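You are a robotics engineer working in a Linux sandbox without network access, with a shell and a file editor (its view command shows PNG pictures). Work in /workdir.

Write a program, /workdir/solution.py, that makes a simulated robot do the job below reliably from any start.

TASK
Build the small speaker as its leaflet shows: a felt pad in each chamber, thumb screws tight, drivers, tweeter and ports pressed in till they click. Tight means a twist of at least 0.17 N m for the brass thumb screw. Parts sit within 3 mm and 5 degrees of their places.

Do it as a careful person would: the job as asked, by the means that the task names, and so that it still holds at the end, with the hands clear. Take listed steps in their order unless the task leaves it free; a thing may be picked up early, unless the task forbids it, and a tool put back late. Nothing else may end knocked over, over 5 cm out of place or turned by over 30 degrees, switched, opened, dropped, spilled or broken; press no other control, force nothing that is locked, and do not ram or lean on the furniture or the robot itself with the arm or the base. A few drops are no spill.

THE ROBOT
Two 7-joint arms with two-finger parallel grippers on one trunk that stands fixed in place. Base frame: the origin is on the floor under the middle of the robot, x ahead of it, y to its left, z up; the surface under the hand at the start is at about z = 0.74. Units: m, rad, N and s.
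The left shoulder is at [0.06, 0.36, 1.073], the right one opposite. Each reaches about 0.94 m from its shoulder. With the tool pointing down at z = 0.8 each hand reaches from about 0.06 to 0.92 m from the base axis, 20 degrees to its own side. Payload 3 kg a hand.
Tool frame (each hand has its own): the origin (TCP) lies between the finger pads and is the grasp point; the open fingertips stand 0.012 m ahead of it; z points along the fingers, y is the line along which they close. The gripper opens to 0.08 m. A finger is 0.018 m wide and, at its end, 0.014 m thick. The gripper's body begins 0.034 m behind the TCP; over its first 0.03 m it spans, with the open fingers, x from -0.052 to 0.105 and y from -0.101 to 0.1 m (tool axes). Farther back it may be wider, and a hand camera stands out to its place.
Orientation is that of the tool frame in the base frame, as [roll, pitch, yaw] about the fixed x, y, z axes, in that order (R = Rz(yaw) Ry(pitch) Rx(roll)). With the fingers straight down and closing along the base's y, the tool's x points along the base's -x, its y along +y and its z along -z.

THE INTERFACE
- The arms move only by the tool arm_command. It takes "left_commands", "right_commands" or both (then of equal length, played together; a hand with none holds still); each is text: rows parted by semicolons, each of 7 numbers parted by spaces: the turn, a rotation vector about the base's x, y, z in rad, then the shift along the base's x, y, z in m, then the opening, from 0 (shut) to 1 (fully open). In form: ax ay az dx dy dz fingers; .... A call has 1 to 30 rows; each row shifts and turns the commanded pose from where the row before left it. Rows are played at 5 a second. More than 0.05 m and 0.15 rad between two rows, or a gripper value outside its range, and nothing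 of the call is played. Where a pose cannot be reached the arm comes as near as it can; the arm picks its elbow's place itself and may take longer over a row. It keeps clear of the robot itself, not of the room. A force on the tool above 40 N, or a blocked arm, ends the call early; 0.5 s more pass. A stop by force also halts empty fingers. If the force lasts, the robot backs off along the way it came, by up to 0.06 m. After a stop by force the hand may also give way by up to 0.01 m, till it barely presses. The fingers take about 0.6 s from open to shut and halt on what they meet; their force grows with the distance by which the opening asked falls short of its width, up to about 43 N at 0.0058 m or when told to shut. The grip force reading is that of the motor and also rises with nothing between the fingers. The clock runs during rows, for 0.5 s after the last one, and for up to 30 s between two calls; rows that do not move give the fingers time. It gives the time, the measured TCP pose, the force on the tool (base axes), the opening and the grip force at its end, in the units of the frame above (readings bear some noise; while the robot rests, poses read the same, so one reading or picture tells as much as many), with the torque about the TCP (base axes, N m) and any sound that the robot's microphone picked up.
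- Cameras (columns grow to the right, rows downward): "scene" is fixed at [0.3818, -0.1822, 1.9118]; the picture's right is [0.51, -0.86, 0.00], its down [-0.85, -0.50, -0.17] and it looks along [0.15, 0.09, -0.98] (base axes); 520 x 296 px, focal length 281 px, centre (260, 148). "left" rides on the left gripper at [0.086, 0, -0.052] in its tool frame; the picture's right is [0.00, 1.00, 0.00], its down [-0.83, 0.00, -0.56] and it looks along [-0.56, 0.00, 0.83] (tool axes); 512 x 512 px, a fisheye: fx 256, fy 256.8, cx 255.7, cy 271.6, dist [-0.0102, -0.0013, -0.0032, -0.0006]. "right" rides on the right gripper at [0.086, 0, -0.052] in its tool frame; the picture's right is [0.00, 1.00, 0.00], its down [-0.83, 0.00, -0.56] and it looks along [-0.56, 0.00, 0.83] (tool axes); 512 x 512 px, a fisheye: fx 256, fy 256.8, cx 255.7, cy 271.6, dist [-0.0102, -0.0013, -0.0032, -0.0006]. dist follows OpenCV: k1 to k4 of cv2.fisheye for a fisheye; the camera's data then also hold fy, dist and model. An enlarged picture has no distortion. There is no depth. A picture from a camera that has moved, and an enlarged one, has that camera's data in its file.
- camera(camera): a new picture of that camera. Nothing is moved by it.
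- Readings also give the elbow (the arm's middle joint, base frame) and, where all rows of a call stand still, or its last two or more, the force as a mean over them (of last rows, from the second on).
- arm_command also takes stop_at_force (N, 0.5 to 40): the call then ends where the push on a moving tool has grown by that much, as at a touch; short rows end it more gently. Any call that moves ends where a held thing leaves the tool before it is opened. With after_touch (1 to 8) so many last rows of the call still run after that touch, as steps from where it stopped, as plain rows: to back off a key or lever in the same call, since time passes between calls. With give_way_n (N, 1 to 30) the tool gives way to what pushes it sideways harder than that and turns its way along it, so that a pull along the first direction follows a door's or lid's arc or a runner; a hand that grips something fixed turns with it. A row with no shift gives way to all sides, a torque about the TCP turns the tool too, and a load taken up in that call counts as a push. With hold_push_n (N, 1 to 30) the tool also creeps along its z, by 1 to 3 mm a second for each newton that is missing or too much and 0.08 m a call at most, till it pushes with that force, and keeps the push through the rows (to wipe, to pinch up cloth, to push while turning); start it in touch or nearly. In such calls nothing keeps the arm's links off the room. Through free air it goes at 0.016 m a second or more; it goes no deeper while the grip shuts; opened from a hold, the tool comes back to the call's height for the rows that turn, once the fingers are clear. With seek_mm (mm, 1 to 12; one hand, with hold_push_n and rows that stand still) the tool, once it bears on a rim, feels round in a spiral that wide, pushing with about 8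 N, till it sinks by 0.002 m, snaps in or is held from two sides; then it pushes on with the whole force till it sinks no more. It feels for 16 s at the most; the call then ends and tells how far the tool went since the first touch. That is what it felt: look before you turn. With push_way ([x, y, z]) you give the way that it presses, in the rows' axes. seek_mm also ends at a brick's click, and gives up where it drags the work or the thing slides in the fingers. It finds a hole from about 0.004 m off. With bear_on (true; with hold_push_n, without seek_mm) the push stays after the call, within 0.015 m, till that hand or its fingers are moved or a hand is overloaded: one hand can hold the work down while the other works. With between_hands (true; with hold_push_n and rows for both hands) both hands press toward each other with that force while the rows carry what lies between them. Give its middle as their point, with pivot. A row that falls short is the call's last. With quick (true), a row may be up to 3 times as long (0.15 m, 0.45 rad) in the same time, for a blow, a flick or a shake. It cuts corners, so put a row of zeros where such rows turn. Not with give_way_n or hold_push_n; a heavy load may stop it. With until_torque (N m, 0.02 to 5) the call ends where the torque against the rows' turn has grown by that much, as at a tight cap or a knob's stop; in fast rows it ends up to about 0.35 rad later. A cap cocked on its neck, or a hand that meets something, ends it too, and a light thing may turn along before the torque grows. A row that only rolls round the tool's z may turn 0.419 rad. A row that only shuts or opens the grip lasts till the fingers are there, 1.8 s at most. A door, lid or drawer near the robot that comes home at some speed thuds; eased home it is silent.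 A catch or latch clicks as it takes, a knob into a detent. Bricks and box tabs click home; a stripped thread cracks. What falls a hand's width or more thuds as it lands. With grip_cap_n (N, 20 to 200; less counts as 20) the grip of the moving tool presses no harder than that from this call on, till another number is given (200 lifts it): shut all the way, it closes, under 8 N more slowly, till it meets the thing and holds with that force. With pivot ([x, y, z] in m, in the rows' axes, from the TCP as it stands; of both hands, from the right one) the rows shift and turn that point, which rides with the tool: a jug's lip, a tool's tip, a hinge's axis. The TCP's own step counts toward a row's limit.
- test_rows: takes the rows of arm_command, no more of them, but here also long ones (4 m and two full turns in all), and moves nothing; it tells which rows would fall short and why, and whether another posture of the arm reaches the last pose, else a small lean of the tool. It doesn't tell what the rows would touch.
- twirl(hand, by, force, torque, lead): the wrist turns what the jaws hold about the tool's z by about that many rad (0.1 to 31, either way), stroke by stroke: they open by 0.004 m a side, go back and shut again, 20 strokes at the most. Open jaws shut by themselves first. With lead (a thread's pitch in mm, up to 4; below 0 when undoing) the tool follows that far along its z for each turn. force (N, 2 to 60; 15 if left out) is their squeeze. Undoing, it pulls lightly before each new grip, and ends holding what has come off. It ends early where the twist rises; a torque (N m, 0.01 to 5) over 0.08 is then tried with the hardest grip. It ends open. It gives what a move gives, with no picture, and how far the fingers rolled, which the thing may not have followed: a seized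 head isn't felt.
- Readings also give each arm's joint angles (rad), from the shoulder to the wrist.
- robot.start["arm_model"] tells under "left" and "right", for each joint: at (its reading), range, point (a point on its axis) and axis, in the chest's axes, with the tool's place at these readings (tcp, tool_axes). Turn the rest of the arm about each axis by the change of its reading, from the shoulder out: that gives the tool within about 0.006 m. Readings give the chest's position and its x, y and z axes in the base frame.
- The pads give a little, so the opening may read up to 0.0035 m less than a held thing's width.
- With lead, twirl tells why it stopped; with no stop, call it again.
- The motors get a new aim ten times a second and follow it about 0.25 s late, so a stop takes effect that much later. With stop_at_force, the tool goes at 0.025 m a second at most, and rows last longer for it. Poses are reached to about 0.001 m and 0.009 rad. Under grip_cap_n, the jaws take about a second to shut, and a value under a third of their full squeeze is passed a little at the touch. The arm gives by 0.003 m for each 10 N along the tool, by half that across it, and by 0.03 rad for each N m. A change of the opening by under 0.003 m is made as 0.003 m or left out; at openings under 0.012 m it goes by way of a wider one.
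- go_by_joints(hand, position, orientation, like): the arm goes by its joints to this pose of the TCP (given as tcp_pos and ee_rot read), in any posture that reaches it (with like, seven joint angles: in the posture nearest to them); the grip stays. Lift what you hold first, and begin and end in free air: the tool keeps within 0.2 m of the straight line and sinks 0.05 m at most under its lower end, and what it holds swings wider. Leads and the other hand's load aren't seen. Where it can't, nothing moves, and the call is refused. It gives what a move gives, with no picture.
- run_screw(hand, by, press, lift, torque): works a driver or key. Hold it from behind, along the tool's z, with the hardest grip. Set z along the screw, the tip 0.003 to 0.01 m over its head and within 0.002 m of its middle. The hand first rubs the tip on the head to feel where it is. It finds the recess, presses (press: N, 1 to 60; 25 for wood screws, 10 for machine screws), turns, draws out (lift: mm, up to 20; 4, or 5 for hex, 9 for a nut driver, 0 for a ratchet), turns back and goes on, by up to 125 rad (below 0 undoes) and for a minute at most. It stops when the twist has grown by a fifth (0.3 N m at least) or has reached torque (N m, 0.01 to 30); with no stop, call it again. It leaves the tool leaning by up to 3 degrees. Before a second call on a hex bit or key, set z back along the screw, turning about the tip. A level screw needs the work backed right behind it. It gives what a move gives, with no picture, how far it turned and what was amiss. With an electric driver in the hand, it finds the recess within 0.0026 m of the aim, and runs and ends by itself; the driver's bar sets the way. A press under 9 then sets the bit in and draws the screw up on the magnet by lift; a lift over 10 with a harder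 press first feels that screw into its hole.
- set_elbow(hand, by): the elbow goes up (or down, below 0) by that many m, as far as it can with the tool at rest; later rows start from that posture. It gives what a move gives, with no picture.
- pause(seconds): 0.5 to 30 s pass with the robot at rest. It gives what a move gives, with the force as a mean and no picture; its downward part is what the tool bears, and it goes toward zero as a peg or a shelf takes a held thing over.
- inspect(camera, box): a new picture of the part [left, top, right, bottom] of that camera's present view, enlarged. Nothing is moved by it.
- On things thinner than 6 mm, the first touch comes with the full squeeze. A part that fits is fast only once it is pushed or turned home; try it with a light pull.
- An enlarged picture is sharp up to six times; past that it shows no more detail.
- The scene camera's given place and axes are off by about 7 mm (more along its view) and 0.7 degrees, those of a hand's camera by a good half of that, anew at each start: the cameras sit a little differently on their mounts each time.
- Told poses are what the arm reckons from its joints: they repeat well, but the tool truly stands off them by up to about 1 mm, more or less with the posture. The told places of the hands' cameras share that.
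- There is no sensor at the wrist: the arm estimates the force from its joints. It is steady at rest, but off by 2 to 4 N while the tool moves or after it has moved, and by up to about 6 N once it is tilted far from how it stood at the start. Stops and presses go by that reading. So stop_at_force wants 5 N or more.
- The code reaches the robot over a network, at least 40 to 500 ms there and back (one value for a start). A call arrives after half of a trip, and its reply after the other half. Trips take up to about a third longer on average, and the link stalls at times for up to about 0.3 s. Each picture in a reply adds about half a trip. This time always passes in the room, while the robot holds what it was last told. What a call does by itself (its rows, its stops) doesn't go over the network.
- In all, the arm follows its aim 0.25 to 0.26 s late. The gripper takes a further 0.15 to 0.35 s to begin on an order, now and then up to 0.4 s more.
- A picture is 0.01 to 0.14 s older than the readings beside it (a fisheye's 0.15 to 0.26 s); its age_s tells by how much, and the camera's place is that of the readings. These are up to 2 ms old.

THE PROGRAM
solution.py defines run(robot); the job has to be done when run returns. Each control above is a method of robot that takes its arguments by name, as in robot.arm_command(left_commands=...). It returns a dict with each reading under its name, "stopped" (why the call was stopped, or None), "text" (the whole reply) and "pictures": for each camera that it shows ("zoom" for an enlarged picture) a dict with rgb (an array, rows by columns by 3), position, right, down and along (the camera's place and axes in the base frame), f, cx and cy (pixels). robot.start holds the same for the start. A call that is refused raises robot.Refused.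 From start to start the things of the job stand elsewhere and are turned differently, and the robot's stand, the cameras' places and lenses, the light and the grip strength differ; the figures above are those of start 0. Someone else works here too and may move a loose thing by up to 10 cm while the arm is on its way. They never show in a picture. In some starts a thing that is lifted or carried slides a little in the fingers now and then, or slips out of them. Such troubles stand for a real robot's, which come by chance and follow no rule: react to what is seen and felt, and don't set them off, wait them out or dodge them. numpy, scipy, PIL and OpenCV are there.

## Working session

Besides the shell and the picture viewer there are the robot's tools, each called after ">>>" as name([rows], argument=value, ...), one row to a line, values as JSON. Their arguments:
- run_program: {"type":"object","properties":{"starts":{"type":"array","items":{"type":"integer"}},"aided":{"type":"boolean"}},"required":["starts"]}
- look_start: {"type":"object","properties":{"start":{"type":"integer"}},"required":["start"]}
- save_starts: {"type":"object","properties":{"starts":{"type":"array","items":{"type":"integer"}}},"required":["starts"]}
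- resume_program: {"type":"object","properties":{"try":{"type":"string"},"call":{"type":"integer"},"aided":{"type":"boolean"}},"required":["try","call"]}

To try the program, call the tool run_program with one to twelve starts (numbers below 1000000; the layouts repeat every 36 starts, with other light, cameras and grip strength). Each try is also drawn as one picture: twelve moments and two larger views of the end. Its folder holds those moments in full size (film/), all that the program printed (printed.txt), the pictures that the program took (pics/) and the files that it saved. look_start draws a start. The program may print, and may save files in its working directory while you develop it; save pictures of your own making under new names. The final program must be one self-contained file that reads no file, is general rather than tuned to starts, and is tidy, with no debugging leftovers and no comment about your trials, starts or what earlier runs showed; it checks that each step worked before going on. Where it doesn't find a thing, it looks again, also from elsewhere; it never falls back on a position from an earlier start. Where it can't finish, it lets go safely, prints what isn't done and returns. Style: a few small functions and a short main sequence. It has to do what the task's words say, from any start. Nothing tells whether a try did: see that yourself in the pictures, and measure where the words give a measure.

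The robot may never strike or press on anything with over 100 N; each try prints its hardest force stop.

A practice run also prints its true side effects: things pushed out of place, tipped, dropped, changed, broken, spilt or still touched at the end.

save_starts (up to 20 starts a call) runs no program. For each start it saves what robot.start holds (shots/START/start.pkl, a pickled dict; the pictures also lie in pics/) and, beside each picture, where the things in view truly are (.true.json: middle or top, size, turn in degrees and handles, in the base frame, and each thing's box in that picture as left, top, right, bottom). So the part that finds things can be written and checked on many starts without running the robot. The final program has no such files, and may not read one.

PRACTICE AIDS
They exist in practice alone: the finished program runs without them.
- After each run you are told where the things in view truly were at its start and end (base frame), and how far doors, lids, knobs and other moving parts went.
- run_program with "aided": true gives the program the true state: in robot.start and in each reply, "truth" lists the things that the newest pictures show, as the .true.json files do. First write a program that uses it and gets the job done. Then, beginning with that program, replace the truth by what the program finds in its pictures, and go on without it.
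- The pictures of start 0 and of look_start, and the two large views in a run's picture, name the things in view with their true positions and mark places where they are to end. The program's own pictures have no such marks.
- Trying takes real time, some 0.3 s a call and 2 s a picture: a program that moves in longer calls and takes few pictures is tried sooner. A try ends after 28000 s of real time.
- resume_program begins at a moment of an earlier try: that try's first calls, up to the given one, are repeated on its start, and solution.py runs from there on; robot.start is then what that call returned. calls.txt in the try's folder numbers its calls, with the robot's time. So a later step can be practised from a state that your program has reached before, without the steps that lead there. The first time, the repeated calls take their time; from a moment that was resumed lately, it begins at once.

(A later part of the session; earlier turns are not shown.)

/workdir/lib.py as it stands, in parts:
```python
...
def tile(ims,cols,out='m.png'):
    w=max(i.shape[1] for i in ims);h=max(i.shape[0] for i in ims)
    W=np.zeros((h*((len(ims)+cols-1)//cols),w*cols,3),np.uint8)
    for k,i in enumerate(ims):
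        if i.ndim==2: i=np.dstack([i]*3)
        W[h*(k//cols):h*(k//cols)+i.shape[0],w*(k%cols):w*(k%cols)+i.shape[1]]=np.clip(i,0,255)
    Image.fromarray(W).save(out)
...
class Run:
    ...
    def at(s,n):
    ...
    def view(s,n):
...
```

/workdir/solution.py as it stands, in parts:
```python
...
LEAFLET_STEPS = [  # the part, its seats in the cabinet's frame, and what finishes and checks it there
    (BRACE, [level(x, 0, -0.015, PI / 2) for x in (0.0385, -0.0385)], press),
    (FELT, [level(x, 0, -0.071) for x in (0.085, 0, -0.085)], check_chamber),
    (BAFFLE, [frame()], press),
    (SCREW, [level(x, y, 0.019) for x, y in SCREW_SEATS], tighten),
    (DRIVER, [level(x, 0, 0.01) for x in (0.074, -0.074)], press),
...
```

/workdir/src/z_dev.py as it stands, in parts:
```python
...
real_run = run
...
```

```bash
cd /workdir && cat src/f_bench.py src/g_move.py src/h_look.py
```

```text
# ---------------------------------------------------------------- the bench

CELL = 0.002
MAP = grid(level(0.65, 0, TABLE), (0.55, 0.74), CELL)


def cells(points):
    return np.clip(((points[..., :2] - MAP[0, 0, :2]) / CELL).round(), 0, np.array(MAP.shape[1::-1]) - 1).astype(np.int32)


def under(relief, points):
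    return relief[tuple(np.moveaxis(cells(points), -1, 0)[::-1])]


def lift(relief, points):
    """By how much the points would have to rise to clear the relief."""
    return (under(relief, points) - points[..., 2]).max(-1)


def widened(relief, margin):
    return cv2.dilate(relief, np.ones((2 * round(margin / CELL) + 1,) * 2))


def easel(T):
    """The boxes that enclose a leaflet which leans back from its foot at T."""
    depths = np.r_[0:0.06:0.01, 0.06:0.13:0.02, 0.2]
    return [box for a, b in zip(depths, depths[1:]) for box in tiles(T, (-0.212, -b, 0), (0.212, -a, min(2.05 * b, 0.28)))]


class Bench:
    """What is known about the table and the things on it."""

    def __init__(self, arms):
        self.arms, self.views = arms, []
        self.cabinet, self.closed = None, False  # closed tells that the baffle is on
        self.low, self.high = np.array([0.25, -0.6]), np.array([1.0, 0.5])  # the part of the table in use
        self.clutter = np.zeros(MAP.shape[:2], bool)
        self.blocks = []  # (top frame, half size) of low blocks that things may lie on
        self.tall = []  # boxes round the leaflets
        self.leads = {}  # for each kind, poses where loose parts were seen
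        self.fitted = []  # (kind, seat)

    def other(self, arm):
        return self.arms[arm is self.arms[0]]

    def bodies(self):
        """All known things as convex clouds; small loose parts count as clutter."""
        bodies = list(self.tall)
        for T, (x, y) in self.blocks:
            bodies += tiles(T, (-x, -y, TABLE - T[2, 3]), (x, y, 0))
        for kind in (BRACE, BAFFLE):
            for T in self.leads.get(kind, []):
                bodies += tiles(T, kind.low, kind.high)
        return bodies + self.speaker()

    def speaker(self):
        if self.cabinet is None:
            return []
        bodies = tiles(self.cabinet, CABINET.low, (0.16, 0.07, 0 if self.closed else FLOOR - RIM))
        for side in (1, -1):
            bodies += tiles(self.cabinet, (-0.16, 0.0613 * side - 0.0087, -0.1), (0.16, 0.0613 * side + 0.0087, 0))
            bodies += tiles(self.cabinet, (0.1513 * side - 0.0087, -0.07, -0.1), (0.1513 * side + 0.0087, 0.07, 0))
        return bodies + self.parts()

    def parts(self):
        """The fitted parts that are in sight."""
        return [at(self.cabinet @ seat, kind.points).clip([-9, -9, RIM if self.closed else FLOOR], 9)
                for kind, seat in self.fitted if (seat[2, 3] > 0) == self.closed and kind is not BAFFLE]

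    def relief(self, margin):
        """The height of all that stands on the table, widened by the margin."""
        relief = np.full(self.clutter.shape, TABLE, np.float32)
        for body in sorted(self.bodies(), key=lambda body: body[:, 2].max()):
            cv2.fillConvexPoly(relief, cv2.convexHull(cells(body)), body[:, 2].max())
        relief[self.clutter & (relief < TABLE + 0.001)] = TABLE + 0.04
        relief[MAP[..., 1] < self.low[1] - 0.008] = 2
        return widened(relief, margin)

    def masked(self, views, ground=TABLE, height=0.0):
        """The views without all that is known to stand higher than this over the ground."""
        bodies = [body.clip([-9, -9, ground], 9) for body in self.bodies() if body[:, 2].max() > ground + height + 0.004]
        return [view.without(*bodies) for view in views]

    def see_clutter(self, views):
        """Marks what does not look like bare table in any view that shows it."""
        seen, bare = np.zeros((2,) + self.clutter.shape, bool)
        for view in self.masked(views):
            signs, clear = view.signs(MAP + UP * 0.008, blur=30)
            shown = (clear > 0) & (unit(view.eye - MAP)[..., 2] > 0.6)
            seen, bare = seen | shown, bare | shown & (np.max(list(signs.values()), 0) < 0)
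        odd = cv2.morphologyEx((seen & ~bare).astype(np.uint8), cv2.MORPH_OPEN, np.ones((3, 3)))
        self.clutter = np.where(seen, odd > 0, self.clutter)

    def see_edges(self):
        """Finds the table's near edge, and its right edge, where a wall stands."""
        x, y = MAP[0, :, 0], MAP[:, 0, 1]
        off_x = self.clutter[(y > -0.45) & (y < 0.4)].mean(0) > 0.6
        off_y = self.clutter[:, (x > 0.4) & (x < 0.85)].mean(1) > 0.6
        self.low = np.array([x[off_x & (x < 0.4)].max(initial=0.2), y[off_y & (y < -0.45)].max(initial=-0.66)])

    def grounds(self, spot, reach):
        """The level places within reach of the spot that a part may lie on, as (frame, half size)."""
        low, high = np.maximum(spot[:2] - reach, self.low + 0.01), np.minimum(spot[:2] + reach, self.high)
        tops = self.blocks + [(T, BAFFLE.high[:2]) for T in self.leads.get(BAFFLE, [])]
        if self.cabinet is not None:
            tops += [(shifted(self.cabinet, UP * z), CABINET.high[:2]) for z in ((0,) if self.closed else (0, -0.015))]
        table = [(level(*(low + high) / 2, TABLE), (high - low) / 2)] if (high - low > 0.02).all() else []
        return table + [(T, half) for T, half in tops if (np.abs(at(inv(T), spot)[:2]) < np.add(half, reach)).all()]

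    def search(self, kind, views, spot, reach):
        """The loose parts of this kind near the spot, as (merit, pose), best first."""
        found = []
        for plane, half in self.grounds(spot, reach):
            ground = plane[2, 3]
            shown = self.masked(views, ground, 0.4 * kind.length)
            for merit, T in find(kind, shown, plane, half)[:6]:
                askew, better = kind.fit(best_views(shown, at(T, kind.middle)), T, FREE, ground=ground)
                found.append((better - 0.12, askew) if better > merit + 0.12 else (merit, T))
        return distinct(kind, [(merit, T) for merit, T in found if (at(T, kind.middle)[:2] > self.low + 0.008).all()])

    def free_spots(self):
        """Places on the table with room for a hand all round, that both arms reach."""
        room = cv2.distanceTransform((self.relief(0) < TABLE + 0.001).astype(np.uint8), cv2.DIST_L2, 3) * CELL
        spots = grid(level(0.54, 0, TABLE), (0.12, 0.32), 0.02).reshape(-1, 3)
        merit = np.minimum(under(room, spots), 0.12) - lift(self.relief(0.1), spots[:, None]) - 0.1 * np.abs(spots[:, 1])
        return spots[np.argsort(-merit)]


# ---------------------------------------------------------------- choosing poses and getting there

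def options(bench, arm, poses, shapes, costs, slack=0.0, margin=0.003):
    """Yields (cost, index, pose) for the poses that the arm can take, cheapest first.

    shapes gives the points that must stay clear for each pose; to that end it may be raised by up to slack."""
    tight, roomy, ranked = bench.relief(margin), bench.relief(margin + 0.01), []
    for i, (T, shape, cost) in enumerate(zip(poses, shapes, costs)):
        lean, stretch = angle(T[:3, 2], -UP), arm.chain.stretch(T)
        if lean < 1.1 and stretch < 0.81:
            points = at(T, shape)
            rise = max(lift(tight, points) + 0.0015, 0)
            cost += 2 * lean + 20 * max(stretch - 0.72, 0) + 0.5 * abs(T[1, 3] - arm.home[1, 3]) + 30 * rise
            cost += 0.6 * (lift(roomy, points) > rise + 0.002) + 0.15 * T[0, 0]
            ranked += [(cost, i, shifted(T, UP * rise))] if rise <= slack else []
    return (option for option in sorted(ranked, key=lambda option: option[:2]) if reaches(arm, option[2], tight))


def reaches(arm, T, relief):
    """Whether the arm gets to the pose with its elbow and wrist clear."""
    q = arm.chain.joints(T)
    return q is not None and lift(relief, (arm.chain.forward(q)[1][3:5, None] + 0.07 * np.r_[X, -X, Y, -Y, -UP].reshape(5, 3))).max() < 0


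def cheapest(choices, what):
    """choices pairs each arm with its options. Returns the arm, the index and the pose of the best."""
    firsts = [(cost, arm, i, T) for arm, ranked in choices for cost, i, T in islice(ranked, 1)]
    if not firsts:
        raise Mishap(f'no hand gets to {what}')
    return min(firsts, key=lambda first: first[0])[1:]


def route(bench, arm, goal):
    """Corners of the way to the goal. It avoids tall things; with a load, also the speaker and the table's edge."""
    ends, tall = (arm.aim[:2, 3], goal[:2, 3]), bench.relief(0.12)
    if bench.cabinet is None or dist(*ends) < 0.05:
        return np.array(ends)
    ring = at(bench.cabinet, [(x, y, 0) for x in (-0.21, -0.1, 0, 0.1, 0.21) for y in (-0.12, 0, 0.12) if y or abs(x) > 0.2])
    small = arm.load is not None and arm.load is not BAFFLE

    def cost(corners):
        way = np.vstack([np.linspace(a, b, int(dist(a, b) / 0.01) + 2) for a, b in zip(corners, corners[1:])])
        inside = (np.abs(at(inv(bench.cabinet), np.insert(way, 2, 0, axis=1))[:, :2]) < (0.19, 0.1)).all(1)
        far = np.abs(np.linalg.norm(way - arm.chain.points[0, :2], axis=1) - 0.53) > 0.23
        return (1 + 20 * (far | (under(tall, way) > 0.92)) + 5 * small * (inside | (way[:, 0] < bench.low[0] + 0.09))).sum()

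    return min((np.array([ends[0], *via, ends[1]]) for n in range(3) for via in product(ring[:, :2], repeat=n)), key=cost)


def travel(bench, arm, goal, alone=True):
    """Takes the hand to the goal over all that is in the way; a load is carried low."""
    if alone:
        park(bench, bench.other(arm))
    corners = route(bench, arm, goal)
    lengths = np.r_[0, np.cumsum(np.linalg.norm(np.diff(corners, axis=0), axis=1) + 1e-6)]
    orientation, turn = arm.chain.turning(arm.q, arm.aim, goal)
    shares = np.linspace(0, 1, int(max(lengths[-1] / 0.028, turn / 0.13)) + 2)
    poses = [frame([*(np.interp(s * lengths[-1], lengths, c) for c in corners.T), 0], orientation(s)) for s in shares]
    relief, shape = np.clip(bench.relief(0.025), TABLE + (0.045 if arm.load else 0.11), 1.02), arm.shape()
    heights = np.array([lift(relief, at(T, shape)) + 0.015 for T in poses])
    heights = np.max([heights, np.r_[heights[1:], 0], np.r_[0, heights[:-1]]], 0)
    heights = np.maximum(heights, arm.aim[2, 3] + (goal[2, 3] - arm.aim[2, 3]) * (shares ** 4 if arm.load else shares))
    heights = np.minimum(np.maximum.accumulate(heights), np.maximum.accumulate(heights[::-1])[::-1])
    poses = [shifted(T, UP * z) for T, z in zip(poses, heights)]
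    arm.move(poses[0], *poses, poses[-1], goal)


def park(bench, arm):
    if dist(arm.p, arm.home[:3, 3]) > 0.02:
        travel(bench, arm, arm.home, alone=False)
    if np.abs(arm.q - arm.chain.joints(arm.home)).max() > 0.3:
        arm.go_by_joints(arm.home)


# ---------------------------------------------------------------- finding things

def look_from(bench, eye, yaw=PI, arms=None):
    """A view from as near the given place as a hand camera gets."""
    spots = grid(frame(eye), 0.16, 0.04).reshape(-1, 3)
    poses = [tool(p + UP * (up - 0.052), yaw) @ frame(-X * 0.086) for p in spots for up in (0, 0.05)]
    costs = [30 * dist(at(T, (0.086, 0, -0.052)), eye) for T in poses]
    arm, _, T = cheapest([(arm, options(bench, arm, poses, [arm.shape()] * len(poses), costs, margin=0.03))
                          for arm in arms or bench.arms], 'a place to look from')
    travel(bench, arm, T)
    return arm, arm.look()


def look_round(bench, spot):
    """Three views of the spot from different sides."""
    eye = np.r_[spot[:2], max(spot[2] + 0.2, 0.99)]
    arm, first = look_from(bench, eye - (0.1, 0, 0))
    return [first] + [look_from(bench, eye + (0.01, y, 0), arms=[arm])[1] for y in (0.07, -0.07)]


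def survey(bench):
    """Views of the whole table; each survey takes them from other places."""
    shift = np.random.default_rng(len(bench.views)).uniform(-0.04, 0.04, 3) * bool(bench.views)
    views = []
    for arm, (a, b) in zip(bench.arms, ((0.36, 0.1), (-0.36, -0.1))):
        for x, y in ((0.34, a), (0.64, a), (0.64, b), (0.34, b)):
            views.append(look_from(bench, shift + (x, y, 1.1), arms=[arm])[1])
        points = grid(level(0.55, 0, TABLE), (0.2, 0.42), 0.01)
        arm.camera.wood = np.median(np.vstack([v.sample(v.tint, points)[v.sample(v.clear, points) > 0.99] for v in views[-4:]]), 0)
    bench.views = bench.views[-8:] + views
    return views


def calibrate(bench, arm):
    """Finds the cabinet and, from three sides of it, how the camera sits on its mount."""
    middle, outward = bench.cabinet[:3, 3], heading(bench.cabinet[:3, 3] - arm.chain.points[0])
    views = [look_from(bench, at(tool(middle + UP * 0.13, outward + yaw), (0.07, 0, -0.052)), outward + yaw, [arm])[1]
             for yaw in (3.6, 1.8, 0.1)]
    guess = next(CABINET.guesses(views, level(*middle[:2], TABLE), 0.14), bench.cabinet)

    def place(x, sunk):
        arm.camera.mount = x[3:] + [0, 0, sunk, 0, 0, 0]
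        for view in views:
            view.settle()
        return guess @ level(x[0], x[1], 0, x[2])

    spread = [0.02, 0.02, 0.05, 0.004, 0.004, 0.008, 0.004, 0.004, 0.004]
    x, share, sunk = max(((*fit_edges(views, CABINET.edges, lambda x: place(x, sunk), spread, 0.006), sunk)
                          for sunk in (-0.012, -0.006, 0, 0.006)), key=lambda fit: fit[1])
    bench.cabinet = place(x, sunk)
    if share < CABINET.good:
        raise Mishap('the cabinet was not made out')


def best_found(kind, found, n=1):
    if len(found) < n or found[n - 1][0] < kind.good:
        raise Mishap(f'the {kind.name} was not found')
    return [T for _, T in found[:n]]


def learn_bench(bench):
    """Looks the table over and finds the big things on it."""
    bench.cabinet, bench.blocks, bench.tall, bench.leads = None, [], [], {}
    views, table, half = survey(bench), level(0.63, 0, TABLE), (0.38, 0.5)
    bench.cabinet = next(CABINET.guesses(views, table, half))
    for arm in bench.arms[::-1]:
        calibrate(bench, arm)
    for view in views:
        view.settle()
    for y in (0, 0.7):  # this kit's leaflet and its neighbour's
        leaflet, = best_found(LEAFLET, find(LEAFLET, bench.masked(views), level(0.86, y, TABLE), (0.12, 0.25)))
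        bench.tall += easel(level(*leaflet[:2, 3], TABLE, heading(leaflet[:3, 0])))
    baffle, = best_found(BAFFLE, find(BAFFLE, bench.masked(views), shifted(table, UP * 0.022), half))
    bench.leads[BAFFLE] = [baffle]
    bench.blocks.append((shifted(baffle, -UP * 0.012), (0.048, 0.055)))
    a, b = best_found(BRACE, find(BRACE, bench.masked(views), table, half), 2)
    bench.leads[BRACE] = [a, b]
    bench.blocks.append((level(*(a[:2, 3] + b[:2, 3]) / 2, TABLE + 0.027, heading(a[:3, 0])), (0.065, 0.05)))
    bench.blocks += [(T, HOLDER.high[:2]) for merit, T in find(HOLDER, bench.masked(views), table, half)[:1] if merit > HOLDER.good]
    bench.see_clutter(views)
    bench.see_edges()


def locate(bench, kind):
    """The pose of a loose part of this kind: where one was last seen, or else anywhere on the table."""
    for doubt in (0, 0, 0.1, 0.2):
        if not bench.leads.get(kind):
            views = survey(bench) if kind in bench.leads else bench.views[-8:]
            found = bench.search(kind, views, np.array([0.6, 0, TABLE]), 0.7)
            bench.leads[kind] = [T for merit, T in found[:5] if merit > kind.good - doubt - 0.1]
        while bench.leads[kind]:
            spot = at(bench.leads[kind].pop(0), kind.middle)
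            views = look_round(bench, spot)
            for merit, T in bench.search(kind, views, spot, 0.13):
                middle = at(T, kind.middle)
                if merit > kind.good - doubt and all(dist(middle, at(known, kind.middle)) > 0.015 for known in bench.leads[kind]):
                    bench.see_clutter([view.without(at(T, 1.25 * (kind.points - kind.middle) + kind.middle)) for view in views])
                    bench.clutter[np.linalg.norm(MAP[..., :2] - middle[:2], axis=2) < min(kind.size, 0.04) + 0.006] = False
                    return T
    raise Missing(f'no loose {kind.name} was found')


def sight(bench, arm):
    """Finds the speaker afresh from where the hand is; if it has been moved far, from higher up."""
    kind, old = BAFFLE if bench.closed else CABINET, bench.cabinet
    load = [at(arm.T @ arm.held, arm.load.points)] if arm.load else []
    T, merit = kind.fit([arm.look().without(*bench.parts(), *load)], level(*old[:2, 3], RIM, heading(old[:3, 0])), FLAT)
    if merit < kind.good:
        views = look_round(bench, old[:3, 3]) if not arm.load else [look_from(bench, old[:3, 3] + UP * 0.3, arms=[arm])[1]]
        guesses = [old, *CABINET.guesses(views, level(*old[:2, 3], TABLE), 0.14)]
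        T, merit = max((kind.fit(views, guess, FLAT) for guess in guesses), key=lambda fit: fit[1])
        bench.cabinet = T @ level(0, 0, 0, PI * (T[:3, 0] @ old[:3, 0] < 0)) if merit > 0.45 else old
        return False
    bench.cabinet = T
    return True
```

```bash
cd /workdir && cat src/i_carry.py src/j_steps.py src/z_dev.py src/zz_*.py; cat lib.py t27.py; cat lg.sh lq.sh
```

```text
# ---------------------------------------------------------------- fetching a part

def picks(bench, arm, T, grips, slack):
    """Yields (cost, grip) for the grips that the arm can take on the part at T, raised by up to slack."""
    grips = grips + [grip._replace(jaws=grip.width + 0.009) for grip in grips if grip.width]
    costs = [0.5 * angle(grip.G[:3, 2], -UP) * grip.final + (grip.jaws < grip.width + 0.01) for grip in grips]
    for cost, i, pose in options(bench, arm, [T @ g.G for g in grips], [np.vstack(hand(g.jaws)) for g in grips], costs, slack):
        yield cost, grips[i]._replace(G=inv(T) @ pose)


def rough_grips(kind, T):
    """Grips across a small part however it lies, good only for moving it."""
    grips = [grip for point in (kind.middle, -UP * 0.005)
             for grip in pinches(inv(T) @ frame(at(T, point)), 0, 0.002, compass(24), range(-60, 61, 15))]
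    widths = [2 * np.abs(at(inv(grip.G), kind.points)[:, 1]).max() for grip in grips]
    return [grip._replace(jaws=round(width + 0.01, 3)) for grip, width in zip(grips, widths) if width < 0.07]


def depth(kind, seat):
    """How far below the rim the seated part ends."""
    return kind.length - seat[2, 3]


def placings(bench, arm, kind, held, jaws, seats):
    """Yields (cost, seat, turned seat) for the ways in which the arm can put a part that it holds so."""
    ways = [(seat, seat @ level(0, 0, 0, turn)) for seat in seats for turn in kind.turns]
    poses = [bench.cabinet @ turned_seat @ inv(held) for _, turned_seat in ways]
    costs = [3 * dist(at(T, X * 0.086)[:2], bench.cabinet[:2, 3]) for T in poses]
    slack = max(0.006, depth(kind, seats[0]) - 0.012)
    for cost, i, _ in options(bench, arm, poses, [np.vstack(hand(round(jaws, 3)))] * len(poses), costs, slack):
        yield cost, *ways[i]


def apart(first, second):
    """Whether two hands can have these grips at once."""
    a, b = ([at(grip.G, piece) for width in (grip.width, grip.jaws) for piece in hand(width)[:6]]
            + [at(grip.G, np.vstack(hand(0)[6:]))] for grip in (first, second))
    gap = lambda p, q: cKDTree(np.vstack(p)).query(np.vstack(q), distance_upper_bound=0.02)[0].min()
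    return gap(a[-1:], b) > 0.009 and gap(a, b[-1:]) > 0.009 and gap(a, b) > 0.003


def meeting(bench, giver, first, second):
    """A pose of the part, over a free place, at which the other hand can take it over; or None."""
    taker, relief = bench.other(giver), bench.relief(0.02)
    across = unit(first.G[:3, 2] - second.G[:3, 2])
    down = unit(np.cross(np.cross(across, first.G[:3, 2] + second.G[:3, 2] - 0.05 * first.G[:3, 0]), across))
    side = Y * np.sign(taker.home[1, 3])
    R = np.c_[side, -UP, np.cross(side, -UP)] @ np.array([across, down, np.cross(across, down)])
    shape = np.vstack([at(grip.G, np.vstack(hand(grip.jaws))) for grip in (first, second)])
    poses = []
    for spot, yaw, pitch in product(bench.free_spots()[:90:9], (0, 0.5, -0.5), (0, -0.4)):
        P = frame(spot, rot(UP * yaw) @ rot(Y * pitch) @ R)
        poses.append((abs(yaw) + abs(pitch), shifted(P, UP * (lift(np.maximum(relief, TABLE + 0.04), at(P, shape)) + 0.025))))
    for _, P in sorted(poses, key=lambda pose: 0.05 * pose[0] + pose[1][2, 3]):
        if P[2, 3] < 1.1 and all(reaches(arm, backed(P @ grip.G, back), relief)
                                 for arm, grip in ((giver, first), (taker, second)) for back in (0, 0.06)):
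            return P
    return None


def plan(bench, kind, T, seats):
    """Which arm takes the part with which grip, and the second grip and the meeting if it is handed over."""
    def best(grips, n, slack=0.004):
        found = [(cost, arm, grip) for arm in bench.arms for cost, grip in islice(picks(bench, arm, T, grips, slack), n)]
        return sorted(found, key=lambda pick: pick[0])

    def seating(arm, grip):
        return next(placings(bench, arm, kind, inv(grip.G), grip.width + 0.01, seats), [np.inf])[0]

    finals = [grip for grip in kind.grips if grip.final]
    cost, arm, grip = min([(cost + seating(arm, grip), arm, grip) for cost, arm, grip in best(finals, 5)]
                          + [(np.inf, None, None)], key=lambda way: way[0])
    if cost < np.inf:
        return arm, grip, None
    others = best([grip for grip in kind.grips if not grip.final], 6)
    for _, arm, grip in others if kind is not FELT else []:
        seconds = (g for g in sorted(finals, key=lambda g: g.G[2, 2]) if angle(g.G[:3, 2], grip.G[:3, 2]) > 1.2 and apart(grip, g))
        for second in islice(seconds, 3):
            if seating(bench.other(arm), second) < np.inf and (P := meeting(bench, arm, grip, second)) is not None:
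                return arm, grip, (second, P)
    for _, arm, grip in best(kind.grips, 1) or best(rough_grips(kind, T), 1, np.ptp(at(T, kind.points)[:, 2]) / 2 + 0.004):
        return arm, grip._replace(final=False), None
    bench.leads[kind].append(T)
    raise Mishap(f'no hand gets to the {kind.name}')


def pick(bench, arm, kind, T, grip):
    """Takes the part at T, after a last look that it is still there."""
    arm.jaws, arm.let_go_at = grip.jaws, T
    travel(bench, arm, backed(T @ grip.G, 0.05))
    view = arm.zoom(kind, T)
    bottom = at(T, kind.points)[:, 2].min()
    seen, merit = kind.fit(bench.masked([view], bottom, 0.8 * kind.length), T, FLAT)
    if merit < kind.good - 0.2:
        raise Mishap(f'the {kind.name} is no longer there')
    goal = seen @ grip.G
    arm.move(backed(goal, 0.025))
    arm.feel(goal)
    if dist(arm.p, goal[:3, 3]) > 0.004:
        raise Mishap(f'the hand met something on its way to the {kind.name}')
    arm.grasp(kind, seen, grip)
    arm.move(shifted(arm.aim, 0.03 * (seen[:3, 2] if seen[2, 2] > 0.75 else UP)))


def hand_over(bench, giver, second, P):
    """Passes the load to the other hand, which it returns."""
    taker, kind = bench.other(giver), giver.load
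    travel(bench, giver, P @ inv(giver.held))
    giver.check_load()
    P = giver.T @ giver.held
    taker.jaws, goal = second.jaws, P @ second.G
    travel(bench, taker, backed(goal, 0.06), alone=False)
    taker.move(backed(goal, 0.02))
    taker.feel(goal)
    giver.play(STILL[:1], giver.aim)
    taker.grasp(kind, P, second)
    giver.release(0.01)
    giver.let_go_at = None
    giver.move(shifted(backed(giver.aim, 0.05), 0.03 * goal[:3, 2]))
    giver.move(backed(giver.aim, 0.04))
    park(bench, giver)
    return taker


def lay_down(bench, arm):
    """Puts the load down on a free place."""
    shape = arm.shape()
    poses = [tool(spot + UP * (shape[:, 2].max() + 0.002), yaw) for spot in bench.free_spots()[:60:5] for yaw in compass(8)]
    costs = np.arange(len(poses)) / 50 + np.random.default_rng(int(1e5 * arm.p[2])).random(len(poses))
    _, _, T = cheapest([(arm, options(bench, arm, poses, [shape] * len(poses), costs, 0.03, 0.015))], 'a free place')
    travel(bench, arm, shifted(T, UP * 0.025))
    arm.feel(T, force=6)
    arm.release(0.01)


def fetch(bench, kind, seats):
    """Returns an arm that holds a part of this kind ready for one of the seats."""
    T = locate(bench, kind)
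    arm, grip, passing = plan(bench, kind, T, seats)
    pick(bench, arm, kind, T, grip)
    if passing:
        return hand_over(bench, arm, *passing)
    if not grip.final:
        raise Mishap(f'the {kind.name} has to be laid down elsewhere first')
    return arm


# ---------------------------------------------------------------- fitting a part

def insert(bench, arm, seats):
    """Sets the load into the handiest of the seats and lets go."""
    kind = arm.load
    _, _, seat = next(placings(bench, arm, kind, arm.held, arm.loose, seats), (0, 0, None))
    if seat is None:
        raise Mishap(f'no hand gets to a seat for the {kind.name}')
    entry = depth(kind, seat) + 0.004
    seated = lambda up: shifted(bench.cabinet @ seat @ inv(arm.held), UP * up)
    for _ in range(4):
        travel(bench, arm, seated(entry + (0.07 if kind is BAFFLE else 0.015)))
        arm.check_load()
        if not sight(bench, arm):
            continue
        rise = max(lift(bench.relief(0.003), at(seated(0), np.vstack(hand(round(arm.loose, 3))))), 0)
        arm.move(seated(max(entry, rise)))
        arm.feel(seated(rise - 0.003))
        proud = lambda: arm.p[2] - seated(rise)[2, 3] > max(0.005, 0.2 * entry)
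        if proud() and kind is not FELT:
            arm.play(STILL, hold_push_n=8, seek_mm=4, push_way=[0, 0, -1])
            if proud():
                arm.feel(shifted(arm.aim, UP * (seated(rise - 0.003)[2, 3] - arm.p[2])))
        if not proud():
            return arm.release()
    raise Mishap(f'the {kind.name} does not go into its seat')


def hover(bench, kind, seat, jaws, point):
    """Brings a hand over the point of the seated part and checks that the part is there.

    Returns the arm and its pose with the fingertips at that point."""
    for _ in range(3):
        poses = [tool(at(bench.cabinet @ seat, point) + UP * 0.012, yaw) for yaw in compass(24)]
        costs = lambda arm: [3 * dist(at(T, X * 0.086)[:2], bench.cabinet[:2, 3]) + dist(T, arm.T) for T in poses]
        arm, i, _ = cheapest([(arm, options(bench, arm, poses, [np.vstack(hand(jaws))] * 24, costs(arm), 0.004))
                              for arm in bench.arms], f'the seat of the {kind.name}')
        arm.jaws = 0.07
        travel(bench, arm, shifted(poses[i], UP * 0.05))
        if kind is BAFFLE or sight(bench, arm):
            break
    T = bench.cabinet @ seat
    free = FLAT * [0.01 if kind is BRACE else 1, 1, 1, 1, 1, 1]
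    seen, merit = kind.fit([arm.zoom(kind, T).without(*bench.parts())], T, free, about=T, ground=RIM)
    if merit < 0.3 or dist(seen[:3, 3], T[:3, 3]) > 0.004:
        raise Mishap(f'the {kind.name} is not in its seat')
    arm.jaws = jaws
    goal = frame(at(seen, point) + UP * 0.012, poses[i][:3, :3])
    arm.move(shifted(goal, UP * 0.02), shifted(goal, UP * 0.02))
    return arm, goal


def press(bench, kind, seat):
    """Presses on the part's rim with the fingertips till it is home; those that click have to."""
    jaws = {DRIVER: 0.05, TWEETER: 0.028}.get(kind, 0.0)
    arm, goal = hover(bench, kind, seat, jaws, X * 0.033 * (kind is BAFFLE))
    arm.feel(shifted(goal, -UP * 0.008), force=6)
    if not -0.003 < arm.p[2] - goal[2, 3] < 0.008:
        raise Mishap(f'the {kind.name} is not in its seat')
    for force in (12, 22, 30) if isinstance(kind, Round) else (10,):
        arm.play(STILL * 5, hold_push_n=force)
        if 'snap' in arm.text:
            return
    if abs(arm.p[2] - goal[2, 3]) > 0.003:
        raise Mishap(f'the {kind.name} does not go home')


def tighten(bench, kind, seat):
    """Turns the screw in till the twist on it is well over the 0.17 N m that count as tight."""
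    arm, goal = hover(bench, kind, seat, 0.034, -UP * 0.01)
    arm.feel(goal)
    for _ in range(5):
        arm.call('twirl', hand=arm.side, by=31, force=60, torque=0.22, lead=0.8)
        if 'torque asked for' in arm.text:
            return
    raise Mishap(f'the {kind.name} does not tighten')


def check_chamber(bench, kind, seat):
    """Looks that a felt pad lies on the chamber's floor."""
    floor = shifted(bench.cabinet @ seat, -UP * kind.length)
    views = look_round(bench, floor[:3, 3])
    found = find(kind, bench.masked(views, FLOOR), floor, 0.035)
    if not any(merit > 0.35 and T[2, 2] > 0.9 and abs(at(inv(floor), at(T, kind.middle))[0]) < 0.035 for merit, T in found):
        raise Mishap(f'the {kind.name} is not in its chamber')


# ---------------------------------------------------------------- the job

LEAFLET_STEPS = [  # the part, its seats in the cabinet's frame, and what finishes and checks it there
    (BRACE, [level(x, 0, -0.015, PI / 2) for x in (0.0385, -0.0385)], press),
    (FELT, [level(x, 0, -0.071) for x in (0.085, 0, -0.085)], check_chamber),
    (BAFFLE, [frame()], press),
    (SCREW, [level(x, y, 0.019) for x, y in SCREW_SEATS], tighten),
    (DRIVER, [level(x, 0, 0.01) for x in (0.074, -0.074)], press),
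    (TWEETER, [level(0, 0, 0.01)], press),
    (PORT, [level(x, 0, 0.008) for x in (0.1275, -0.1275)], press)]


def free_hands(bench):
    """Lays down what is held, opens the jaws and takes the hands up."""
    for arm in sorted(bench.arms, key=lambda arm: arm.load is not None):
        try:
            if arm.load:
                lay_down(bench, arm)
            elif arm.opening < arm.jaws + 0.003 and arm.jaws == 0:
                arm.set_jaws(float(arm.opening) + 0.015)
        except Mishap:
            if arm.load:
                arm.feel(shifted(arm.aim, -UP * 0.14), force=6)
                arm.release()
        if arm.p[2] < 1:
            arm.follow([backed(arm.aim, 0.05)])


def install(bench, kind, seats, finish):
    """Fills the seats with parts of this kind; what goes wrong is tried again."""
    seats = list(seats)
    for _ in range(len(seats) + 12):
        for arm in bench.arms:
            arm.let_go_at = None
        try:
            insert(bench, fetch(bench, kind, seats), seats)
        except Mishap as why:
            print(f'Trying again, as {why}.')
            free_hands(bench)
        for T in [arm.let_go_at for arm in bench.arms if arm.let_go_at is not None][:1]:
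            i = int(np.argmin([dist(at(bench.cabinet, seat[:3, 3])[:2], T[:2, 3]) for seat in seats]))
            if dist(at(bench.cabinet, seats[i][:3, 3])[:2], T[:2, 3]) < 0.05 and finished(bench, kind, seats[i], finish):
                bench.fitted.append((kind, seats.pop(i)))
            else:
                bench.leads[kind].insert(0, T)
        if not seats:
            return
    raise Missing(f'a {kind.name} could not be fitted')


def finished(bench, kind, seat, finish):
    try:
        finish(bench, kind, seat)
        bench.closed |= kind is BAFFLE
        return True
    except Mishap as why:
        print(f'Trying again, as {why}.')
        free_hands(bench)
        return False


def retry(step, *arguments):
    for _ in range(3):
        try:
            return step(*arguments)
        except Mishap as why:
            failure = why
    raise Missing(failure)


def run(robot):
    bench = Bench([Arm(robot, 'left'), Arm(robot, 'right')])
    try:
        retry(learn_bench, bench)
        for kind, seats, finish in LEAFLET_STEPS:
            install(bench, kind, seats, finish)
        print('The speaker is built.')
    except (Missing, Mishap) as why:
        left = [f'{len(seats) - sum(k is kind for k, _ in bench.fitted)} x {kind.name}' for kind, seats, _ in LEAFLET_STEPS]
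        print(f'Not finished, as {why}. Still to fit: {", ".join(item for item in left if item[0] != "0")}.')
        free_hands(bench)
    for arm in bench.arms:
        park(bench, arm)


# ======== dev only
import pickle, functools, traceback
np.set_printoptions(precision=4, suppress=True, linewidth=220)
LOG = open('log.txt', 'w')
def log(*a):
    print(*a, file=LOG, flush=True)
SPY = None
TN = {'felt pad': 'felt', 'thumb screw': 'brass thumb screw', 'driver': 'cone driver', 'tweeter': 'dome tweeter', 'port': 'port tube', 'brace': 'window brace', 'baffle': 'small baffle', 'cabinet': 'speaker cabinet'}
class Spy:
    def __init__(s, robot, n=0):
        s._r = robot; s.start = robot.start; s.Refused = robot.Refused; s.n = n; s.truth = robot.start.get('truth', []); s.all = {}; s.truths = {}
    def __getattr__(s, name):
        if name.startswith('_'): raise AttributeError(name)
        def f(**kw):
            s.n += 1
            opts = {k: v for k, v in kw.items() if not k.endswith('_commands') and k not in ('like', 'orientation', 'position', 'hand')}
            try: r = getattr(s._r, name)(**kw)
            except s.Refused as e:
                log(f'  #{s.n} {name} {opts} REFUSED {e}'); raise
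            if name in ('camera', 'inspect'):
                s.truth = r.get('truth', []); s.truths[s.n] = s.truth; pickle.dump(s.truths, open('truths.pkl', 'wb'))
                for t in s.truth: s.all[t['name'], tuple(t['centre'])] = t
                log(f'  #{s.n} {name} {kw["camera"]}'); return r
            extra = [l for l in r['text'].split('\n') if not l.startswith(('left_', 'right_', 'chest', 'time_s', 'left joints', 'right joints', 'stops so far'))]
            hs = [h for h in ('left', 'right') if kw.get('hand') == h or h + '_commands' in kw]
            extra = [l.split('; the commanded')[0].replace('the force on the tool changed by as much as was asked', 'TOUCH') for l in extra]
            rows = sum(v.count(';') + 1 for k, v in kw.items() if k.endswith('_commands'))
            st = ' '.join(f"{h[0].upper()} p{r[h+'_tcp_pos']} F{r[h+'_ft_force']} w{r[h+'_opening']} q7 {r[h+'_joint angles'][6]}" for h in hs if h + '_tcp_pos' in r)
            log(f"  #{s.n} {name[:5]}{rows or ''} t{r.get('time_s')} {st} {opts or ''} {extra or ''}".replace(', ', ',') + ' || ' + ' '.join(str(r.get(h + '_joint angles')) + ' || rot' + str(r.get(h + '_ee_rot')) + ' g' + str(r.get(h + '_gripper_force')) + ' M' + str(r.get(h + '_wrist_torque')) for h in hs))
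            return r
        return f
def show(T):
    return f"{T[:3,3].round(4)} yaw {np.degrees(heading(T[:3,0])):.1f} tilt {np.degrees(angle(T[:3,2],UP)):.0f}"
def vs(kind, T):
    c = at(T, kind.middle); tt = [t for t in SPY.truth if TN.get(kind.name, '?') in t['name'] and 'rack' not in t['name']]
    if not tt: return ''
    t = min(tt, key=lambda t: dist(t['centre'], c))
    return f"[err {np.round((c - t['centre']) * 1000, 1)} true tilt {t['tilt']} yaw {t['yaw']}]"
def wrap_fn(owner, name, after=None, before=None):
    fn = owner[name] if isinstance(owner, dict) else getattr(owner, name)
    @functools.wraps(fn)
    def g(*a, **k):
        t0 = time.process_time()
        if before: log(f'> {name}', before(*a, **k))
        try: r = fn(*a, **k)
        except (Mishap, Missing) as e:
            if not getattr(e, 'told', 0): log(f'!! {name}: {e}'); e.told = 1
            raise
        if after: log(f'< {name} {time.process_time() - t0:.0f}s', after(r, *a, **k))
        return r
    owner.__setitem__(name, g) if isinstance(owner, dict) else setattr(owner, name, g)
KINDS = {k.name: k for k in (BRACE, FELT, BAFFLE, SCREW, DRIVER, TWEETER, PORT)}
def save_state(b, tag):
    d = dict(b.__dict__); d.pop('arms'); d['views'] = []
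    d['leads'] = {k.name: v for k, v in b.leads.items()}; d['fitted'] = [(k.name, s) for k, s in b.fitted]
    pickle.dump(dict(bench=d, cams=[(a.camera.mount, a.camera.wood) for a in b.arms], start=FIRST, n=SPY.n, truth=list(SPY.all.values())), open(f'state_{tag}.pkl', 'wb'))
def load_state(b, st):
    d = dict(st['bench']); d['leads'] = {KINDS[k]: v for k, v in d['leads'].items()}; d['fitted'] = [(KINDS[k], s) for k, s in d['fitted']]
    b.__dict__.update(d)
    for a, (m, w) in zip(b.arms, st['cams']): a.camera.mount, a.camera.wood = m, w
G = globals()
lean = lambda T: f"lean {np.degrees(angle(T[:3,2],-UP)):.0f} cam {np.degrees(heading(T[:3,0])):.0f}"
wrap_fn(G, 'calibrate', after=lambda r, b, a, *_: f"{a.side} {a.camera.mount} {show(b.cabinet)} {vs(CABINET, b.cabinet)}")
wrap_fn(G, 'best_found', before=lambda k, f, n=1: f"{k.name} {[(round(float(m), 2), show(T)) for m, T in f[:n + 1]]}")
wrap_fn(G, 'learn_bench', after=lambda r, b: f"low {b.low} blocks {[show(T) for T, _ in b.blocks]}")
wrap_fn(Bench, 'search', after=lambda r, b, k, *a: f"{k.name} " + ' | '.join(f"{m:.2f} {T[:3,3].round(3)} t{np.degrees(angle(T[:3,2],UP)):.0f}" for m, T in r[:6]))
wrap_fn(G, 'locate', after=lambda T, b, k: f"{show(T)} {vs(k, T)}")
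wrap_fn(G, 'plan', after=lambda r, b, k, T, s: f"{r[0].side} final {r[1].final} w {r[1].width} {lean(T @ r[1].G)}" + (f" meet {r[2][1][:3,3].round(3)} giver {lean(r[2][1] @ r[1].G)} taker {lean(r[2][1] @ r[2][0].G)}" if r[2] else ''))
wrap_fn(G, 'fetch', before=lambda b, k, s: (save_state(b, SPY.n), f"===== {k.name} ({len(s)} to go) after call {SPY.n}")[1])
wrap_fn(G, 'sight', after=lambda r, b, a: f"{r} {show(b.cabinet)} {vs(BAFFLE if b.closed else CABINET, b.cabinet)}")
wrap_fn(Arm, 'check_load', after=lambda r, a: f"held {a.held[:3,3].round(4)} z {a.held[:3,2].round(3)} {vs(a.load, a.T @ a.held)}")
wrap_fn(Arm, 'grasp', after=lambda r, a, k, T, g: f"held {a.held[:3,3].round(4)} z {a.held[:3,2].round(3)}")
for n in ('insert', 'hand_over', 'lay_down', 'free_hands', 'survey'): wrap_fn(G, n, before=lambda *a: '')
wrap_fn(G, 'finished', before=lambda b, k, s, f: s[:3, 3], after=lambda r, *a: r)
for cls in (Round, Plate):
    def logged(fit):
        def g(self, views, T, free, *a, **k):
            r = fit(self, views, T, free, *a, **k)
            who = traceback.extract_stack(limit=2)[0].name
            if who in ('pick', 'check_load', 'sight', 'hover'): log(f"  fit {who} {self.name} merit {r[1]:.2f} moved {np.round((r[0][:3,3] - T[:3,3]) * 1000, 1)} turned {np.degrees(rotvec(r[0][:3,:3] @ T[:3,:3].T)).round(1)} {vs(self, r[0])}")
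            return r
        return g
    cls.fit = logged(cls.fit)
real_run = run
def run(robot):
    global SPY, FIRST
    SPY = Spy(robot); FIRST = robot.start
    try: dev_run(SPY)
    except Exception:
        log(traceback.format_exc()); print(traceback.format_exc()[-600:])
dev_run = real_run
def dev_run(robot):
    bench = Bench([Arm(robot, 'left'), Arm(robot, 'right')])
    load_state(bench, pickle.load(open('/workdir/runs/015_start12/state_35.pkl', 'rb')))
    for p, ws in (((0.391, 0.268, 0.76), (0.046, 0.04, 0.034)), ((0.678, 0.282, 0.76), (None,))):
        T = frame(p); bench.clutter[np.linalg.norm(MAP[..., :2] - T[:2, 3], axis=2) < 0.04] = False
        arm, grip, _ = plan(bench, FELT, T, LEAFLET_STEPS[1][1])
        for w in ws:
            arm.jaws = grip.jaws
            travel(bench, arm, backed(T @ grip.G, 0.03)); arm.feel(T @ grip.G)
            if w: arm.set_jaws(w)
            else:
                arm.jaws = 0; arm.play(STILL * 3, arm.aim, grip_cap_n=20)
            arm.play(STILL, arm.aim)
            arm.follow([shifted(arm.aim, UP * 0.04)]); arm.zoom(FELT, shifted(T, UP * 0.04))
            arm.follow([shifted(arm.aim, -UP * 0.039)]); arm.set_jaws(0.074); arm.follow([shifted(arm.aim, UP * 0.04)]); arm.zoom(FELT, T)
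def dev_run(robot):
    bench = Bench([Arm(robot, 'left'), Arm(robot, 'right')])
    learn_bench(bench)
    for kind in (FELT, SCREW, DRIVER, TWEETER, PORT):
        bench.search(kind, bench.views, np.array([0.6, 0, TABLE]), 0.7)
    save_state(bench, 'learn')
import glob,json,pickle,sys,os,warnings
from PIL import Image
for f in sorted(glob.glob('/workdir/src/[a-w]_*.py')): exec(compile(open(f).read(),f,'exec'))
np.set_printoptions(precision=4, suppress=True, linewidth=220)
def load(f):
    f=f.replace('.png','')
    p=json.load(open(f+'.json')); p['rgb']=np.array(Image.open(f+'.png').convert('RGB')); return p
def show(T):
    return f"{T[:3,3].round(4)} yaw {np.degrees(heading(T[:3,0])):.2f} z {T[:3,2].round(3)}"
def tile(ims,cols,out='m.png'):
    w=max(i.shape[1] for i in ims);h=max(i.shape[0] for i in ims)
    W=np.zeros((h*((len(ims)+cols-1)//cols),w*cols,3),np.uint8)
    for k,i in enumerate(ims):
        if i.ndim==2: i=np.dstack([i]*3)
        W[h*(k//cols):h*(k//cols)+i.shape[0],w*(k%cols):w*(k%cols)+i.shape[1]]=np.clip(i,0,255)
    Image.fromarray(W).save(out)
def crop(v,rgb,point,half,n=100):
    "upright crop + function that maps 3d points into it"
    T=along(point,point-v.eye); im=cv2.remap(rgb,*[a.astype(np.float32).copy() for a in np.moveaxis(v.project(grid(T,half,half/n)),-1,0)],cv2.INTER_CUBIC)
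    f=dist(point,v.eye)*n/half
    def to(P):
        c=(P-v.eye)@T[:3,:3]; return c[:,:2]/c[:,2:]*f+n
    return im,to

import re
class Run:
    "views and bench of a logged run, by call number"
    def __init__(s,run,start):
        s.d=f'/workdir/runs/{run:03d}_start{start}/' ; s.log=open(s.d+'log.txt').read().split('\n')
        fs=[f for f in sorted(glob.glob(s.d+'pics/*.png'),key=lambda f:int(os.path.basename(f).split('_')[0])) if not os.path.basename(f).startswith('000_')]
        s.calls=[];op={'left':.08,'right':.08};P={}
        for l in s.log:
            m=re.match(r'  #(\d+) (camera|inspect) (\w+)',l)
            if m: s.calls.append((int(m[1]),m[2],m[3],op[m[3]]))
            for h,w in re.findall(r' ([LR]) p\[[^]]*\] F\[[^]]*\] w([\d.]+)',l): op['left' if h=='L' else 'right']=float(w)
        s.files={c[0]:(f,)+c[1:] for c,f in zip(s.calls,fs)}
        s.states=sorted(int(f.split('_')[-1][:-4]) for f in glob.glob(s.d+'state_[0-9]*.pkl'))
        s.at(0)
    def at(s,n):
        k=max([k for k in s.states if k<=n],default=s.states[0] if s.states else 'learn')
        s.st=st=pickle.load(open(s.d+f'state_{k}.pkl','rb'))
        class R: start=st['start']
        s.bench=b=Bench([Arm(R,'left'),Arm(R,'right')])
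        K={k.name:k for k in (BRACE,FELT,BAFFLE,SCREW,DRIVER,TWEETER,PORT)}
        d=dict(st['bench']); d['leads']={K[k]:v for k,v in d['leads'].items()}; d['fitted']=[(K[k],x) for k,x in d['fitted']]
        b.__dict__.update(d)
        for a,(m,w) in zip(b.arms,st['cams']): a.camera.mount,a.camera.wood=m,w
        return b
    def view(s,n):
        f,ctl,side,w=s.files[n]; arm=s.bench.arms[side=='right']; p=load(f); v=View(p,arm.camera)
        if ctl=='camera': v.clear[415:]=0; T=v.told@inv(arm.perch)
        else:
            pos=[l for l in s.log if (m:=re.match(r'  #(\d+) .* [LR] p\[',l)) and int(m[1])<n and f' {side[0].upper()} p[' in l][-1]
            q=np.array(eval(pos.split(' || ')[1])); T=arm.chain.forward(q)[0]; T[:3,3]=v.told[:3,3]-T[:3,:3]@arm.perch[:3,3]
            m=re.search(r'rot(\[[^]]*\])',pos)
            if m: T=frame(eval(re.search(r'p(\[[^]]*\])',pos)[1]),Rotation.from_euler('xyz',eval(m[1])).as_matrix())
        v=v.without(*(at(T,piece) for piece in hand(round(w,3))[:6])); v.rgb=p['rgb']; v.tool=T; v.arm=arm
        return v
    def truth(s,n):
        return pickle.load(open(s.d+'truths.pkl','rb'))[n]
def draw(v,pts,k=2,col=(0,255,0),im=None):
    im=cv2.resize(v.rgb,None,fx=k,fy=k,interpolation=cv2.INTER_CUBIC) if im is None else im
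    for u in v.project(pts): cv2.circle(im,tuple((k*u+(k-1)/2).round().astype(int).tolist()),1,col,-1)
    return im
from lib import *
for s,calls,spot in ((3,(38,40),(0.54,0.347)),(10,(60,62),(0.48,0.02)),(12,(81,83),(0.46,-0.24)),(12,(38,40),(0.59,0.317))):
    r=Run(15,s); b=r.at(calls[0]); 
    if b.leads[BRACE]: b.leads[BRACE].pop(0)
    V=[r.view(min(k for k in r.files if k>=n)) for n in calls]
    t0=time.time(); F=b.search(BRACE,V,np.r_[spot,0.787],0.13)
    print(s,round(time.time()-t0),' | '.join(f"{m:.2f} {at(T,BRACE.middle).round(3)} t{np.degrees(angle(T[:3,2],UP)):.0f}" for m,T in F[:4]))
for s,calls,spot in ((12,(186,188),(0.39,0.27)),(12,(234,236),(0.688,0.113)),(12,(265,267),(0.68,0.28))):
    r=Run(15,s); b=r.at(calls[0]); 
    V=[r.view(min(k for k in r.files if k>=n)) for n in calls]
    t0=time.time(); F=b.search(FELT,V,np.r_[spot,0.75],0.13)
    print(s,round(time.time()-t0),' | '.join(f"{m:.2f} {at(T,FELT.middle).round(3)} t{np.degrees(angle(T[:3,2],UP)):.0f}" for m,T in F[:4]))
#!/bin/sh
# lg.sh run start [from [to]] : compact log
sed 's/ || .*//' /workdir/runs/$1_start$2/log.txt | grep -v "^ *[~^]\|^  File\|camera \(left\|right\)$\|inspect \(left\|right\)$" | sed "s/'//g; s/stop_at_force/saf/g; s/arm_c/a/" | awk -v a="${3:-0}" -v b="${4:-99999}" '{ if (match($0,/^  #[0-9]+/)) n=substr($0,4,RLENGTH-3)+0; if (n>=a && n<=b) print }' | cut -c1-${W:-260}
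#!/bin/sh
# quiet log: without plain moves
/workdir/lg.sh "$@" | grep -v "^  #[0-9]* a[0-9]* [^{[]*\[[^]]*\] F\[[^]]*\] w[0-9.]* q7 [-0-9.]* *$" | grep -v "^< sight\|^> free_h\|^> insert\|^< check_load\|^    \|^< grasp" | sed 's/ turned \[[^]]*\]//; s/true tilt/tt/'
```

```bash
cd /workdir && nproc && free -g | head -2 && cat > src/zz_late.py <<'E'
def dev_run(robot):
    del LEAFLET_STEPS[:2]
    real_run(robot)
E
cat > t28.py <<'E'
from lib import *
r=Run(15,12); b=r.at(234)
v=r.view(min(k for k in r.files if k>=234)); v2=r.view(min(k for k in r.files if k>=265))
ims=[]
for v in (v,v2):
    t=v.tint-v.camera.wood
    ims+= [v.rgb, 128+t[...,0]*200, 128+t[...,1]*800, 200+t[...,2]*80]
tile(ims,4)
E
python3 t28.py
```

```text
2
               total        used        free      shared  buff/cache   available
Mem:               3           0           3           0           0           3
```

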